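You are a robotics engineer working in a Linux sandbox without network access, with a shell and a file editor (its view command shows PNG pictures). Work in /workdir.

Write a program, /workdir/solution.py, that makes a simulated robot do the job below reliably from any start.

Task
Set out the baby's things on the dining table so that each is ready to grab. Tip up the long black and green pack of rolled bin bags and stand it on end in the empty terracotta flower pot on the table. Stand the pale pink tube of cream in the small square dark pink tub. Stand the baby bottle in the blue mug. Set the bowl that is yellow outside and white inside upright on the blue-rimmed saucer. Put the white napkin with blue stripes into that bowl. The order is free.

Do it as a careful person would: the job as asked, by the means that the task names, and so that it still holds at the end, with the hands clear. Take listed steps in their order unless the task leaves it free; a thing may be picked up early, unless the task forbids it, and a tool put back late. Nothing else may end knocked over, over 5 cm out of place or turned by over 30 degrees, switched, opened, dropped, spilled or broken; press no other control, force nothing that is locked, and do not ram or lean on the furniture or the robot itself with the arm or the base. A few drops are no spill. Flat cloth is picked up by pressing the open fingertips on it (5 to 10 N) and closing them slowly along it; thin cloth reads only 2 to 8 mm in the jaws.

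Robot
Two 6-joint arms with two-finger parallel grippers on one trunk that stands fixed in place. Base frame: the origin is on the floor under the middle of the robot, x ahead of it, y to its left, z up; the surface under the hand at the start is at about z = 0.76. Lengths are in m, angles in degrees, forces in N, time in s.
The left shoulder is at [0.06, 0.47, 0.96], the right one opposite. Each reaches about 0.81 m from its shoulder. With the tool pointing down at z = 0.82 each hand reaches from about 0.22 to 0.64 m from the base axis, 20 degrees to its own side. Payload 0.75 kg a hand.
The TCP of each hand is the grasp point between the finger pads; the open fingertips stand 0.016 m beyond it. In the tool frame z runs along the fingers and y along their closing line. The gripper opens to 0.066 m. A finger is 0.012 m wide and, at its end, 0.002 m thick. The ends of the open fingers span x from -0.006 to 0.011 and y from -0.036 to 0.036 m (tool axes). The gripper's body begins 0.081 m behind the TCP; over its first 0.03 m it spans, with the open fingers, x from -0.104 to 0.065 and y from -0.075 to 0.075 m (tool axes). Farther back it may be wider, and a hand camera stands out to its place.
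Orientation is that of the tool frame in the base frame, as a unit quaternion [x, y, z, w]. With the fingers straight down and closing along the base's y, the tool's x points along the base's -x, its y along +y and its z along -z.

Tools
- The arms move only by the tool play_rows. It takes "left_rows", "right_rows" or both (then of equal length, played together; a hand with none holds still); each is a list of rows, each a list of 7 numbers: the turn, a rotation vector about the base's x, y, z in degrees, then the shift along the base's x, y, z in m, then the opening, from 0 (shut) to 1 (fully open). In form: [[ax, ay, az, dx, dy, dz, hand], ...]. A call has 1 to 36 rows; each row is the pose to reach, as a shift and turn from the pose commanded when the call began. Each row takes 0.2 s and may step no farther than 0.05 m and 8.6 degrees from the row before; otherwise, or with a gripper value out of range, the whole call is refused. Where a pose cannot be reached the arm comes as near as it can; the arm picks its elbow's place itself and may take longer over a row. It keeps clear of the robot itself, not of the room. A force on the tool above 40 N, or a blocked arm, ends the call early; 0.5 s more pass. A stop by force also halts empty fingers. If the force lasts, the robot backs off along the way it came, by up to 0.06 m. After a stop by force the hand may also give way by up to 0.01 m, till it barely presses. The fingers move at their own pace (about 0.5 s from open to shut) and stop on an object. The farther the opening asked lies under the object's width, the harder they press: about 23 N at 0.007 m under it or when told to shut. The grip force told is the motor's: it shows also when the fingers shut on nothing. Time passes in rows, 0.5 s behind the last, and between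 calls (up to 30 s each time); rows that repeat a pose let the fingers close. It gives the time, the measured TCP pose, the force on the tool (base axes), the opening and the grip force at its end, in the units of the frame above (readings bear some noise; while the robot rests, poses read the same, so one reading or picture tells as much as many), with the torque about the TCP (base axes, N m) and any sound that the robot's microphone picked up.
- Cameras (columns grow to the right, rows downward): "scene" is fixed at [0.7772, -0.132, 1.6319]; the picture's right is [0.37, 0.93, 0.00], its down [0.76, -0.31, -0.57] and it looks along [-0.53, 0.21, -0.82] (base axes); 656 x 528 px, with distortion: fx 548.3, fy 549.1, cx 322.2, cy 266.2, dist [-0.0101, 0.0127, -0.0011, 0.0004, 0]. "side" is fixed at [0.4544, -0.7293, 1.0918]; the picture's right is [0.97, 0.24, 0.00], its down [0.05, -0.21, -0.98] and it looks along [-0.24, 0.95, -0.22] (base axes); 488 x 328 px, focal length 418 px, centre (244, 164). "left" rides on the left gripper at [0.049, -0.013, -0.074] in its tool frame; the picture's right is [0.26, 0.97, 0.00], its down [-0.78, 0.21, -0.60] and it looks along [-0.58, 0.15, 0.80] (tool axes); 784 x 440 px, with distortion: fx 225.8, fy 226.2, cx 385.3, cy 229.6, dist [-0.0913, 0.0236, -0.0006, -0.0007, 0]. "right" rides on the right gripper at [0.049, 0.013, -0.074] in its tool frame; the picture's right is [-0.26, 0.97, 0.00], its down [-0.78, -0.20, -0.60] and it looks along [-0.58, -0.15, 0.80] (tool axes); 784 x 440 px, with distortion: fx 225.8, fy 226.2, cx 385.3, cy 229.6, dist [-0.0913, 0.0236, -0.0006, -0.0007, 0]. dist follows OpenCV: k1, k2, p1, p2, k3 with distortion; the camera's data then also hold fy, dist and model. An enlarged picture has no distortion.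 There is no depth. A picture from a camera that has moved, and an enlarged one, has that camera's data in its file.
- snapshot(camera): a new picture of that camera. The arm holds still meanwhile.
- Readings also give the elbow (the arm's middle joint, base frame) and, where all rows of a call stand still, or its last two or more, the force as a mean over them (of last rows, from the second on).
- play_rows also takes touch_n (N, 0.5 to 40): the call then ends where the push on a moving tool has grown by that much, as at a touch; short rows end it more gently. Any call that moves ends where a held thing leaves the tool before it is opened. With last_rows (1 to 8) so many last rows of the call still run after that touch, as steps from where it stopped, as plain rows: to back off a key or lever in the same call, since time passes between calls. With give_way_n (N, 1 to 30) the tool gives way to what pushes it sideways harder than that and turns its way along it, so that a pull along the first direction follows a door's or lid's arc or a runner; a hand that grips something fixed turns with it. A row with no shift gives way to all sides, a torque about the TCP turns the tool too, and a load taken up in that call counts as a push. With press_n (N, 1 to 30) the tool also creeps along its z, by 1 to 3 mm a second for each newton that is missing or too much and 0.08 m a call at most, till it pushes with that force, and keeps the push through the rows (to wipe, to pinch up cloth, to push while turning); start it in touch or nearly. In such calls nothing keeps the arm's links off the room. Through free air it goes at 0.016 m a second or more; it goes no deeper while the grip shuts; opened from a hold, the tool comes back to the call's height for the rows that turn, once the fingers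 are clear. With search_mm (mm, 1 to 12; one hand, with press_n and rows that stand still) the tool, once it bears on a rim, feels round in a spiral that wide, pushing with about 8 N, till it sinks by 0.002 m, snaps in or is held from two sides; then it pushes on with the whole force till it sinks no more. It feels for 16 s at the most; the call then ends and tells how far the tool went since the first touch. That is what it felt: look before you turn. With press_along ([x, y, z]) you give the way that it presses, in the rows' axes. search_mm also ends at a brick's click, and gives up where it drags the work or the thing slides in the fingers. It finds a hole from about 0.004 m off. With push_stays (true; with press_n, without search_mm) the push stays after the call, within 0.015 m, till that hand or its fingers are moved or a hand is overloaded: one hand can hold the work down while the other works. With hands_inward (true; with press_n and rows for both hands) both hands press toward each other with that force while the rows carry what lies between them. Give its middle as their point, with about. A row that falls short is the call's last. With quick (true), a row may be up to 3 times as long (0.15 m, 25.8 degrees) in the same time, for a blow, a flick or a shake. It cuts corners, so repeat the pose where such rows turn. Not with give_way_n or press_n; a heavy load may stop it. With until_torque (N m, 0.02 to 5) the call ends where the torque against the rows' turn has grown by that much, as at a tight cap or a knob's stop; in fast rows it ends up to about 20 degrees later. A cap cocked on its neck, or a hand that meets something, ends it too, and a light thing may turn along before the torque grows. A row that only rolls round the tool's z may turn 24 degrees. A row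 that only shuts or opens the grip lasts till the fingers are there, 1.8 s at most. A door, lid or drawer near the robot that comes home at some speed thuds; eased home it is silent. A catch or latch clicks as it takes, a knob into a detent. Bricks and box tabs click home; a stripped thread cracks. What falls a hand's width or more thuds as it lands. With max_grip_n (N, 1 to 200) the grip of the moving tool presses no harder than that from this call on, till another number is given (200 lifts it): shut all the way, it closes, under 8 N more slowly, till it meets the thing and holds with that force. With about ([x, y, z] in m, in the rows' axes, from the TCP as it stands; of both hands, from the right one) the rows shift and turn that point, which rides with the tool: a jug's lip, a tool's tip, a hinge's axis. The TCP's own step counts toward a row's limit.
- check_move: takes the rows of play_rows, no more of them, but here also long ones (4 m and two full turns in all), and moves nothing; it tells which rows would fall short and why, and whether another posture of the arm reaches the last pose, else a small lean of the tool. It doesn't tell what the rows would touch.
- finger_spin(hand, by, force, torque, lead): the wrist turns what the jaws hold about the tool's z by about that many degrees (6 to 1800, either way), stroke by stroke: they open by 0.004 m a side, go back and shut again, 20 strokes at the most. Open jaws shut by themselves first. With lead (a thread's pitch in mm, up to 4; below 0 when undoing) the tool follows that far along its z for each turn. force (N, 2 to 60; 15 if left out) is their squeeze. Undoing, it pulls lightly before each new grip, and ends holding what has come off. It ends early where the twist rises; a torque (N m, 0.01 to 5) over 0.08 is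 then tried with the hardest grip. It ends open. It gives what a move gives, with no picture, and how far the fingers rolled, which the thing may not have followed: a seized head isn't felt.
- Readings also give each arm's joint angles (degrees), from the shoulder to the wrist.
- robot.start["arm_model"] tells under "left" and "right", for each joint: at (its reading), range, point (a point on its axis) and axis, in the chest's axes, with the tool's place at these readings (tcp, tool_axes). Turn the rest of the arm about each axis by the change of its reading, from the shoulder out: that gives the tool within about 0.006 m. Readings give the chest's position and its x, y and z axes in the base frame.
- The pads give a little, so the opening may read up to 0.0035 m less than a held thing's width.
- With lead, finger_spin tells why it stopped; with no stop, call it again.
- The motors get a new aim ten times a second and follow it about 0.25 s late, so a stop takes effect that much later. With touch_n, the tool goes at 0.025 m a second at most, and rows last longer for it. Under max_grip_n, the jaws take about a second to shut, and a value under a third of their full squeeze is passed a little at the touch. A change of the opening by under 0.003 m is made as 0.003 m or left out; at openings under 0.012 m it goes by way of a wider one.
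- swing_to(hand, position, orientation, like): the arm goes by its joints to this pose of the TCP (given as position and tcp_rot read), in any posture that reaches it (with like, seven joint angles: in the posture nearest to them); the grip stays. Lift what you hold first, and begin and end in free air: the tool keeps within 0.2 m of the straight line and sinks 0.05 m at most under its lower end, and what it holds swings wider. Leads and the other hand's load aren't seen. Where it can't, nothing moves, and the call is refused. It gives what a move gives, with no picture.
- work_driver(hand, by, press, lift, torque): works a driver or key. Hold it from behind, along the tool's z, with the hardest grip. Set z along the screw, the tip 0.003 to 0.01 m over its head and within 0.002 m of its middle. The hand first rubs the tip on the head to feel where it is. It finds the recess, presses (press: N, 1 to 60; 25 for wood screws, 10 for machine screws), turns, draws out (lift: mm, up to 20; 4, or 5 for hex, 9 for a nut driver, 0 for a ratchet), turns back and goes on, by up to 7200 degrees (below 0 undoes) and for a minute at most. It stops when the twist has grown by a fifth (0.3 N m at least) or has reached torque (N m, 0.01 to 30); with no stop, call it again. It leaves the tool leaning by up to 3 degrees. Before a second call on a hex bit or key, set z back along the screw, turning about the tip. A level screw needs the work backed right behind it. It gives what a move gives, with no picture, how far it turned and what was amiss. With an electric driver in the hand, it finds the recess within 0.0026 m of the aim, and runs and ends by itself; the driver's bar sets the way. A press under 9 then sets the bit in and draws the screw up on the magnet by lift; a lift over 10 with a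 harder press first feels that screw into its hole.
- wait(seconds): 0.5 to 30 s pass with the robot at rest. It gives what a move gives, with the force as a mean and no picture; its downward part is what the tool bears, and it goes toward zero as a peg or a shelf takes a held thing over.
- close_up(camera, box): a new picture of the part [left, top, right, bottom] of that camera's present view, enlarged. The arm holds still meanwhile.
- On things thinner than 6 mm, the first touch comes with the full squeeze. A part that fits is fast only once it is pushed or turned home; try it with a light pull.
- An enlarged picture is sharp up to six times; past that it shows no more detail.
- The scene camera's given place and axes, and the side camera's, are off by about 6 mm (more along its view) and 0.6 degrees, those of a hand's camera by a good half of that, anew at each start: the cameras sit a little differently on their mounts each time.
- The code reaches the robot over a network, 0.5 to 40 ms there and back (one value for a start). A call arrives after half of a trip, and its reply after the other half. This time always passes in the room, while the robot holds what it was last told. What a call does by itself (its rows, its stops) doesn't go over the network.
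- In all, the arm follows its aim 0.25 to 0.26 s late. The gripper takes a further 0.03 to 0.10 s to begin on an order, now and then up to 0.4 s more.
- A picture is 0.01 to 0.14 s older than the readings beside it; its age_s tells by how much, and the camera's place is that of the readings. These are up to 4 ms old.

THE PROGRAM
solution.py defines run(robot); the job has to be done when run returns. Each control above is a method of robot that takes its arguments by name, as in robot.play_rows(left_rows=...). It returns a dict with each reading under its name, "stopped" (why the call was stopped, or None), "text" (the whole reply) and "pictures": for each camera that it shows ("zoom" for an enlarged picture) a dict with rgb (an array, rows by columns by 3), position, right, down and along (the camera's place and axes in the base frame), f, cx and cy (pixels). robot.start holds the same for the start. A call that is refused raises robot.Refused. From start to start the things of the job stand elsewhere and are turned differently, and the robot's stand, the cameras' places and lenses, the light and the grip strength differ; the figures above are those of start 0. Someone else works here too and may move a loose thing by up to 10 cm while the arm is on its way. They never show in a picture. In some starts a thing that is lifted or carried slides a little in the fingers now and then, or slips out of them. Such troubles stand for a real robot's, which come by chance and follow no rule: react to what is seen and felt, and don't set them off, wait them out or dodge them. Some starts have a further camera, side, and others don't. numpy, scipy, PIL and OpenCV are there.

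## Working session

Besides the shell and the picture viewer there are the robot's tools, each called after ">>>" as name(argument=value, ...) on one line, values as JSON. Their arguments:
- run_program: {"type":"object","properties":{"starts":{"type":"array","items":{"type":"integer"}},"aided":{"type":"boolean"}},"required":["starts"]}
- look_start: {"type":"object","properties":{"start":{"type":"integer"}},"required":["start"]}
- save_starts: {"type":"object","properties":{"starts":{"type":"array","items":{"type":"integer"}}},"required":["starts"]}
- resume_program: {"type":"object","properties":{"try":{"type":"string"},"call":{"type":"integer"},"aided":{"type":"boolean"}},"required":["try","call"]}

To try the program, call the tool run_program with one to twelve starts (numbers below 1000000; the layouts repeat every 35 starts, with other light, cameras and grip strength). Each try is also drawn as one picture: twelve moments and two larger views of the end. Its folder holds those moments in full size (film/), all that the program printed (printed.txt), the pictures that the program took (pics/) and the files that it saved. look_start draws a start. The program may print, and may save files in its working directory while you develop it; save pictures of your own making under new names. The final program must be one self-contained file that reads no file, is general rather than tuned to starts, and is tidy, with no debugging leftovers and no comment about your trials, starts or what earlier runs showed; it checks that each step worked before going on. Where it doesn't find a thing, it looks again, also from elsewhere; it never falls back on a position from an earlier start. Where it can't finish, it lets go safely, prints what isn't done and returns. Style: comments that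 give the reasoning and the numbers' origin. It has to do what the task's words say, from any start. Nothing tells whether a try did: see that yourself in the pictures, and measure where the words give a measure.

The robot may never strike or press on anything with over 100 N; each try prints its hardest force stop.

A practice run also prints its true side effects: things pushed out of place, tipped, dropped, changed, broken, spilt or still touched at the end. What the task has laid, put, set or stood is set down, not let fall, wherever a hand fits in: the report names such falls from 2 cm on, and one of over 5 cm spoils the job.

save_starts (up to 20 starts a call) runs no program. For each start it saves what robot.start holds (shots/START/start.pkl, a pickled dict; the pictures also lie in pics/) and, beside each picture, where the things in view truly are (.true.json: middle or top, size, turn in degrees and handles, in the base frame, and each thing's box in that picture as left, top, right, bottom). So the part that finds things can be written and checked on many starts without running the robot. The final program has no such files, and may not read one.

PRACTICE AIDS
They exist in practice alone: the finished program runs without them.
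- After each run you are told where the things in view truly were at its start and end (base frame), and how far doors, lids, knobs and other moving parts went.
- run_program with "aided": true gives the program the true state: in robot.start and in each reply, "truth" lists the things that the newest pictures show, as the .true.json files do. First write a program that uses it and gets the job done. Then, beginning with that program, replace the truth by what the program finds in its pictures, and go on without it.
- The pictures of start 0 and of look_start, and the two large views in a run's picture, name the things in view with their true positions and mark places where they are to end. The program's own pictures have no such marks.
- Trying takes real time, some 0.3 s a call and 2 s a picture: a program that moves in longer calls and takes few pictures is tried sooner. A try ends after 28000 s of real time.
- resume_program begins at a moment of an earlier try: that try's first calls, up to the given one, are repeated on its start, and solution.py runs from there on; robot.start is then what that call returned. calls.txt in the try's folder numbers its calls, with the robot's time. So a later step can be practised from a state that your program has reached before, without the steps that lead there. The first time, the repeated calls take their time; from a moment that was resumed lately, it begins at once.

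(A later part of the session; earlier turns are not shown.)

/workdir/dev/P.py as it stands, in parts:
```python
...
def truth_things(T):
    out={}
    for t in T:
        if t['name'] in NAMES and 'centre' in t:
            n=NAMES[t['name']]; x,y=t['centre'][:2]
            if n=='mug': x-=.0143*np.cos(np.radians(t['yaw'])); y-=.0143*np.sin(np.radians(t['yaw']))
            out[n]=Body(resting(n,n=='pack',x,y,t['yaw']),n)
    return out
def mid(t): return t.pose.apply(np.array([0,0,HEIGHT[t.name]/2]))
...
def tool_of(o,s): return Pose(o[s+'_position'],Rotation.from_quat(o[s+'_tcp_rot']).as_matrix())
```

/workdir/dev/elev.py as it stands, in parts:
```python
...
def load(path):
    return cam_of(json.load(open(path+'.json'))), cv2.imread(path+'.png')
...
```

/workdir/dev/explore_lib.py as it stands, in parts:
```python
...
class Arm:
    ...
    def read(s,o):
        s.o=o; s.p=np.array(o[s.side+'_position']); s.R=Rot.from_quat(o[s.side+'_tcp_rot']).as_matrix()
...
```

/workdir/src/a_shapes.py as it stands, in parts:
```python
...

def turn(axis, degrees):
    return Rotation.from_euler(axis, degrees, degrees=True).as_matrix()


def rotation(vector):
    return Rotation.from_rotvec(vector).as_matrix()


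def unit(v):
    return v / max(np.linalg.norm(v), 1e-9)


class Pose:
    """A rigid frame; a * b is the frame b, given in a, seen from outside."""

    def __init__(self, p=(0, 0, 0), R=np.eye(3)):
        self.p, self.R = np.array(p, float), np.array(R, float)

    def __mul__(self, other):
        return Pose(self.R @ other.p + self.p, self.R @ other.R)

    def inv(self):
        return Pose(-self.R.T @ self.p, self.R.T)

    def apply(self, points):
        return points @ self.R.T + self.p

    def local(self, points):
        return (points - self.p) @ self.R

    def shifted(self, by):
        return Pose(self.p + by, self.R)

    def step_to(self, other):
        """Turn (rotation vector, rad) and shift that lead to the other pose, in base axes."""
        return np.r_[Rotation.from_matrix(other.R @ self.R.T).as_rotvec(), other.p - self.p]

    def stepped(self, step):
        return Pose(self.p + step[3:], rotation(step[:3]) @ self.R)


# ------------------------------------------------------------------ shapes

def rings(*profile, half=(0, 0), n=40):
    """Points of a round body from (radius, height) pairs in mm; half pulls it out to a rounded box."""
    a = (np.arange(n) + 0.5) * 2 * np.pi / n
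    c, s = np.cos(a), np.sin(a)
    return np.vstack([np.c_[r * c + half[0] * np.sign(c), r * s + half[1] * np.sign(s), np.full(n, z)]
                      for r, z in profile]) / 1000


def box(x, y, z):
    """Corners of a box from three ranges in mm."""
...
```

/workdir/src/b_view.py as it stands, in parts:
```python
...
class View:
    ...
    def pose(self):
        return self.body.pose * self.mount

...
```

View /workdir/view/nap.png

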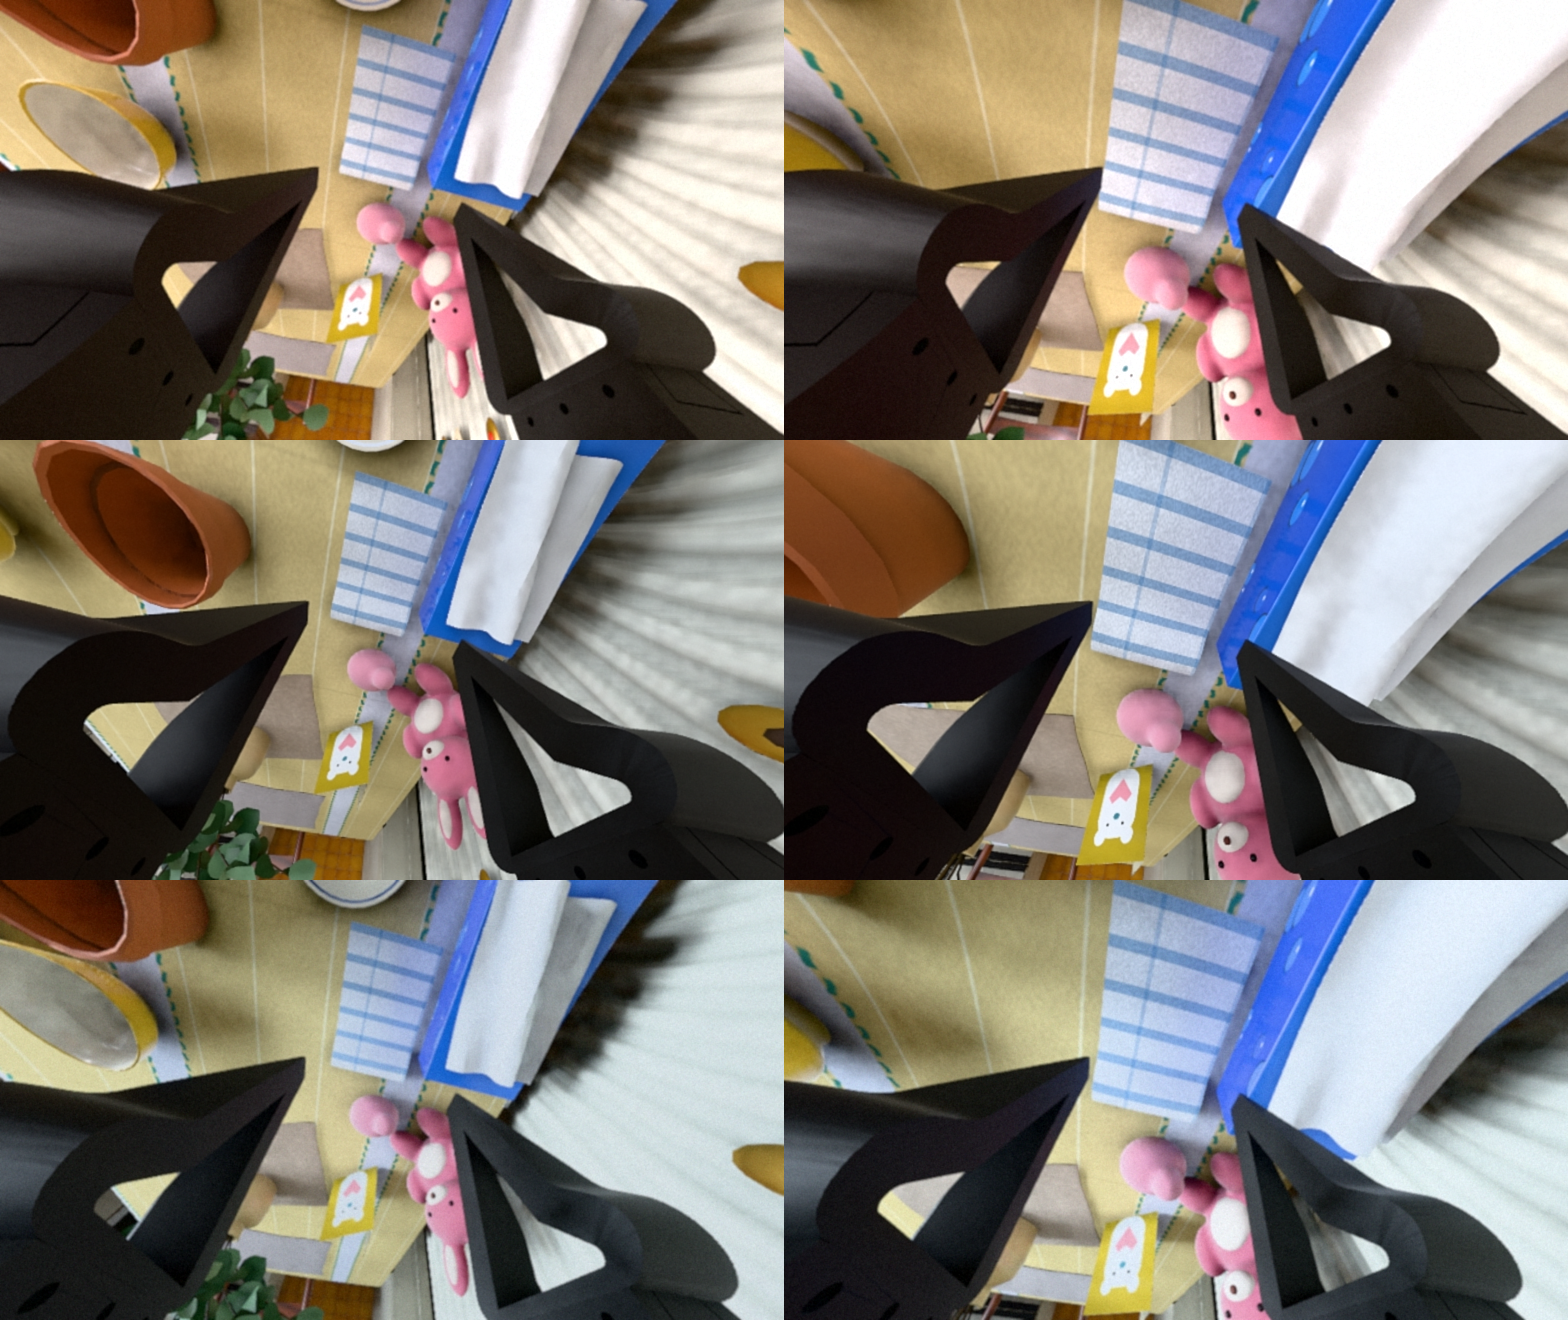

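```bash
cd /workdir; cat > dev/k1.py <<'E'
import sys; sys.path.insert(0,'dev')
from P import *; import kin
np.set_printoptions(precision=3,suppress=True,linewidth=200)
E=[];Pp=[]
for i in range(40):
    d=pickle.load(open(f'shots/{i}/start.pkl','rb'))
    for s,sg in(('left',1),('right',-1)):
        t=tool_of(d,s); q=np.degrees(kin.ik(t.p,t.R,sg)); r=np.array(d[s+'_joint angles'])[[0,1,3,4,5,6]]*([-1,1,1,-1,1,-1] if sg>0 else 1)
        E.append(q-r); Pp.append(np.r_[t.p,t.R[:,2]])
    T=truth_things(json.load(open(f'shots/{i}/pics/000_scene.true.json'))['things'])
    if i<35: print(i,' '.join('%s %3d,%4d'%(n[:4],*(mid(T[n])[:2]*1000)) for n in ['pack','pot','tube','tub','bottle','mug','bowl','saucer']), 'cam',np.round(d['pictures']['scene']['position'],1))
E=np.array(E);print(abs(E).max(0)); Pp=np.array(Pp); print(Pp[::2].min(0),Pp[::2].max(0)); print(Pp[1::2].min(0),Pp[1::2].max(0))
print(d.keys())
E
python3 dev/k1.py
```

```text
0 pack 229, 160 pot 370, 160 tube 323, -73 tub 323,  27 bott 280,-149 mug 409,-138 bowl 536,  71 sauc 270, 350 cam [ 0.8 -0.1  1.6]
1 pack 229, 160 pot 341, 191 tube 230,  24 tub 342,  36 bott 272,-130 mug 370, -99 bowl 527,   8 sauc 261, 387 cam [1.  0.3 1.5]
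2 pack 229, 160 pot 371, 170 tube 282, -50 tub 340,  40 bott 240,-163 mug 471, -78 bowl 551, 143 sauc 270, 350 cam [ 1.  -0.1  1.6]
3 pack 279, 110 pot 391,  92 tube 308, -83 tub 393, -47 bott 325,-153 mug 435,-195 bowl 599,  48 sauc 320, 300 cam [0.9 0.4 1.4]
4 pack 235, 156 pot 359, 153 tube 244, -31 tub 351,  26 bott 232,-119 mug 374,-118 bowl 527, 147 sauc 263, 365 cam [0.9 0.3 1.6]
5 pack 229, 110 pot 340, 109 tube 239, -38 tub 338, -13 bott 299,-157 mug 401,-167 bowl 512,  34 sauc 270, 300 cam [0.8 0.  1.6]
6 pack 279, 110 pot 416, 131 tube 305, -34 tub 477, -37 bott 287,-196 mug 443,-201 bowl 596, 107 sauc 320, 300 cam [ 1.2 -0.4  1.6]
7 pack 229, 110 pot 436, 173 tube 272,-126 tub 333, -14 bott 248,-200 mug 434,-154 bowl 464,  -6 sauc 270, 300 cam [ 0.7 -0.5  1.5]
8 pack 245, 161 pot 489, 208 tube 266,  -1 tub 366,  28 bott 257,-167 mug 398,-129 bowl 542,  12 sauc 270, 350 cam [0.9 0.5 1.5]
9 pack 279, 160 pot 502, 204 tube 343, 108 tub 405,   7 bott 329,-112 mug 419,-149 bowl 553, -66 sauc 314, 356 cam [ 0.6 -0.5  1.4]
10 pack 229, 160 pot 370, 160 tube 238,  30 tub 356,  23 bott 235,-161 mug 396,-137 bowl 564, 110 sauc 269, 376 cam [ 0.8 -0.5  1.5]
11 pack 312, 146 pot 420, 160 tube 304, -52 tub 411,  24 bott 289,-167 mug 435,-143 bowl 601, 137 sauc 305, 390 cam [ 1.1 -0.6  1.7]
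12 pack 279, 160 pot 401, 150 tube 296, -40 tub 424,  25 bott 287,-150 mug 417,-142 bowl 591,  56 sauc 316, 385 cam [1.  0.3 1.5]
13 pack 294,  86 pot 420, 110 tube 310, -91 tub 461, -20 bott 323,-178 mug 456,-166 bowl 596,  63 sauc 320, 300 cam [ 1.  -0.1  1.5]
14 pack 233, 123 pot 452, 233 tube 266, -35 tub 365,   8 bott 285,-142 mug 398,-142 bowl 527,  52 sauc 270, 350 cam [ 1.  -0.   1.4]
15 pack 238, 146 pot 471, 209 tube 245,   6 tub 398,  37 bott 266, -99 mug 401, -88 bowl 550,  38 sauc 270, 350 cam [ 0.8 -0.4  1.4]
16 pack 349, 106 pot 540, 133 tube 355,-130 tub 388, -53 bott 292, -84 mug 420,-149 bowl 581, -54 sauc 323, 347 cam [1.  0.6 1.4]
17 pack 229, 110 pot 370, 110 tube 281,-105 tub 307, -36 bott 254,-207 mug 464,-123 bowl 511,  17 sauc 270, 300 cam [ 1.  -0.3  1.8]
18 pack 229, 110 pot 348, 131 tube 317,-134 tub 371, -24 bott 243,-116 mug 507,-141 bowl 572, 136 sauc 253, 290 cam [0.8 0.5 1.5]
19 pack 223,  94 pot 376, 171 tube 304, -45 tub 359,  32 bott 231,-136 mug 421,-112 bowl 538, 138 sauc 257, 349 cam [0.9 0.6 1.5]
20 pack 251, 124 pot 427, 220 tube 253, -49 tub 359,  31 bott 303,-154 mug 448, -96 bowl 548,  61 sauc 260, 340 cam [ 0.9 -0.3  1.5]
21 pack 229, 160 pot 370, 197 tube 242,  -3 tub 347,  52 bott 282, -82 mug 405,-110 bowl 538, 127 sauc 270, 350 cam [ 0.8 -0.3  1.5]
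22 pack 279, 110 pot 453, 127 tube 330, -91 tub 368, -10 bott 312,-160 mug 457,-169 bowl 604,  65 sauc 320, 300 cam [0.8 0.4 1.6]
23 pack 296,  75 pot 410, 104 tube 309, -64 tub 429, -56 bott 283,-158 mug 382,-182 bowl 593, 140 sauc 306, 285 cam [1.1 0.2 1.4]
24 pack 279, 110 pot 385, 125 tube 306, -38 tub 402, -18 bott 282,-135 mug 484,-164 bowl 596,  62 sauc 320, 300 cam [ 1.2 -0.5  1.7]
25 pack 279, 110 pot 520, 178 tube 283, -91 tub 395,   8 bott 332,-192 mug 506,-111 bowl 561,  23 sauc 314, 334 cam [0.9 0.5 1.4]
26 pack 277,  98 pot 388, 122 tube 335,-142 tub 414, -41 bott 306,-206 mug 459,-207 bowl 547,  -9 sauc 320, 300 cam [ 0.5 -0.6  1.4]
27 pack 218, 122 pot 372,  96 tube 246, -65 tub 340, -30 bott 247,-143 mug 375,-135 bowl 551,  41 sauc 270, 300 cam [ 0.8 -0.3  1.5]
28 pack 279, 110 pot 393, 120 tube 285, -44 tub 415, -19 bott 291,-168 mug 393,-197 bowl 567,  54 sauc 323, 342 cam [0.9 0.3 1.6]
29 pack 229, 160 pot 351, 183 tube 250, -28 tub 347,  13 bott 262,-146 mug 516, -90 bowl 555, 112 sauc 270, 350 cam [ 0.8 -0.1  1.7]
30 pack 282,  99 pot 417, 126 tube 296, -41 tub 390, -30 bott 329,-154 mug 498,-112 bowl 605, 127 sauc 320, 300 cam [1.  0.3 1.5]
31 pack 229, 160 pot 377, 192 tube 261, -51 tub 361,   8 bott 244,-151 mug 389,-139 bowl 542,  19 sauc 270, 350 cam [0.7 0.6 1.6]
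32 pack 221, 173 pot 473, 262 tube 337, -64 tub 371,  75 bott 249,-154 mug 506, -78 bowl 510,  96 sauc 270, 350 cam [ 0.9 -0.2  1.5]
33 pack 279, 160 pot 420, 160 tube 315, -52 tub 416,  16 bott 329,-147 mug 458,-146 bowl 603, 169 sauc 320, 350 cam [1.  0.3 1.5]
34 pack 279, 110 pot 397, 129 tube 282, -29 tub 359, -48 bott 289,-177 mug 506,-112 bowl 571, 109 sauc 316, 298 cam [ 0.5 -0.6  1.5]
[0.121 0.45  0.853 0.158 0.463 0.18 ]
[ 0.26   0.129  1.012 -0.012  0.002 -1.   ] [ 0.453  0.367  1.142 -0.004  0.012 -1.   ]
[ 0.268 -0.115  1.006 -0.012 -0.018 -1.   ] [ 0.355 -0.002  1.087 -0.004 -0.008 -1.   ]
dict_keys(['stopped', 'text', 't', 'left_position', 'left_tcp_rot', 'left_wrist_force', 'left_moment', 'left_gripper_width', 'left_grasp_force', 'left_joint angles', 'left_elbow', 'right_position', 'right_tcp_rot', 'right_wrist_force', 'right_moment', 'right_gripper_width', 'right_grasp_force', 'right_joint angles', 'right_elbow', 'chest position', 'chest axes', 'pictures', 'arm_model'])
```

```bash
cd /workdir; python3 - <<'E'
import pickle,numpy as np
C=np.array([pickle.load(open(f'shots/{i}/start.pkl','rb'))['chest position'] for i in range(40)]); print(C.min(0),C.max(0))
d=pickle.load(open('shots/3/start.pkl','rb')); print(d['arm_model']['left'], d['chest axes'])
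E
cp -r src src_v0
python3 - <<'E'
import re
s=open('/workdir/src/a_shapes.py').read()
old=s[s.index('class Pose:'):s.index('# ------------------------------------------------------------------ shapes')]
new='''class Pose:
    """A rigid frame, or an array of them; a * b is the frame b, given in a, seen from outside."""

    def __init__(self, p=(0, 0, 0), R=np.eye(3)):
        p, R = np.array(p, float), np.array(R, float)
        shape = np.broadcast_shapes(p.shape[:-1], R.shape[:-2])
        self.p, self.R = np.broadcast_to(p, shape + (3,)), np.broadcast_to(R, shape + (3, 3))

    def __getitem__(self, index):
        return Pose(self.p[index], self.R[index])

    def __mul__(self, other):
        return Pose((self.R @ other.p[..., None])[..., 0] + self.p, self.R @ other.R)

    def inv(self):
        return Pose(R=self.R.swapaxes(-1, -2)) * Pose(-self.p)

    def apply(self, points):
        return points @ self.R.swapaxes(-1, -2) + (self.p if self.p.ndim == 1 else self.p[..., None, :])

    def local(self, points):
        return (points - self.p) @ self.R

    def shifted(self, by):
        return Pose(self.p + by, self.R)

    def backed(self, by):
        """Moved back along its own z."""
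        return self.shifted(-np.asarray(by)[..., None] * self.R[..., 2])

    def step_to(self, other):
        """Turn (rotation vector, rad) and shift that lead to the other pose, in base axes."""
        return np.concatenate([Rotation.from_matrix(other.R @ self.R.swapaxes(-1, -2)).as_rotvec(), other.p - self.p], -1)

    def stepped(self, step):
        return Pose(self.p + step[..., 3:], rotation(step[..., :3]) @ self.R)


def stack(poses):
    return Pose([pose.p for pose in poses], [pose.R for pose in poses])


'''
s=s.replace(old,new)
s=s.replace('''def turn(axis, degrees):
    return Rotation.from_euler(axis, degrees, degrees=True).as_matrix()


def rotation(vector):
    return Rotation.from_rotvec(vector).as_matrix()
''','''def rotation(vector):
    return Rotation.from_rotvec(vector.reshape(-1, 3)).as_matrix().reshape(vector.shape + (3,))


def turn(axis, degrees):
    return rotation(np.radians(degrees)[..., None] * np.eye(3)["xyz".index(axis)])
''')
open('/workdir/src/a_shapes.py','w').write(s)
E
```

```text
[-3.000e-04 -2.000e-04  9.598e-01] [2.000e-04 2.000e-04 9.602e-01]
{'at': [39.3, 2.76, 0.0, 80.03, -0.07, 97.9, 39.29], 'range': [[-175.0, 175.0], [-104.0, 70.0], [0.0, 0.0], [2.0, 178.0], [-175.0, 175.0], [-105.0, 126.0], [-175.0, 175.0]], 'point': [[0.06, 0.47, -0.048], [0.06, 0.47, 0.0], [0.06, 0.47, 0.0], [0.1172, 0.4232, 0.2968], [0.2707, 0.2975, 0.3219], [0.3475, 0.2347, 0.3345], [0.3466, 0.2355, 0.2297]], 'axis': [[0.0, 0.0, -1.0], [0.6334, 0.7738, 0.0], [0.0, 0.0, 0.0], [0.6334, 0.7738, 0.0], [-0.7677, 0.6284, -0.1256], [0.6333, 0.7739, 0.0012], [0.0085, -0.0085, 0.9999]], 'slides': [False, False, False, False, False, False, False], 'tcp': [0.3459, 0.2364, 0.1347], 'tool_axes': [[-1.0, -0.0008, 0.0077], [-0.0008, 1.0, 0.0085], [-0.0077, 0.0085,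 -0.9999]]} [[1.0, 0.0, 0.0], [0.0, 1.0, 0.0], [0.0, 0.0, 1.0]]
```

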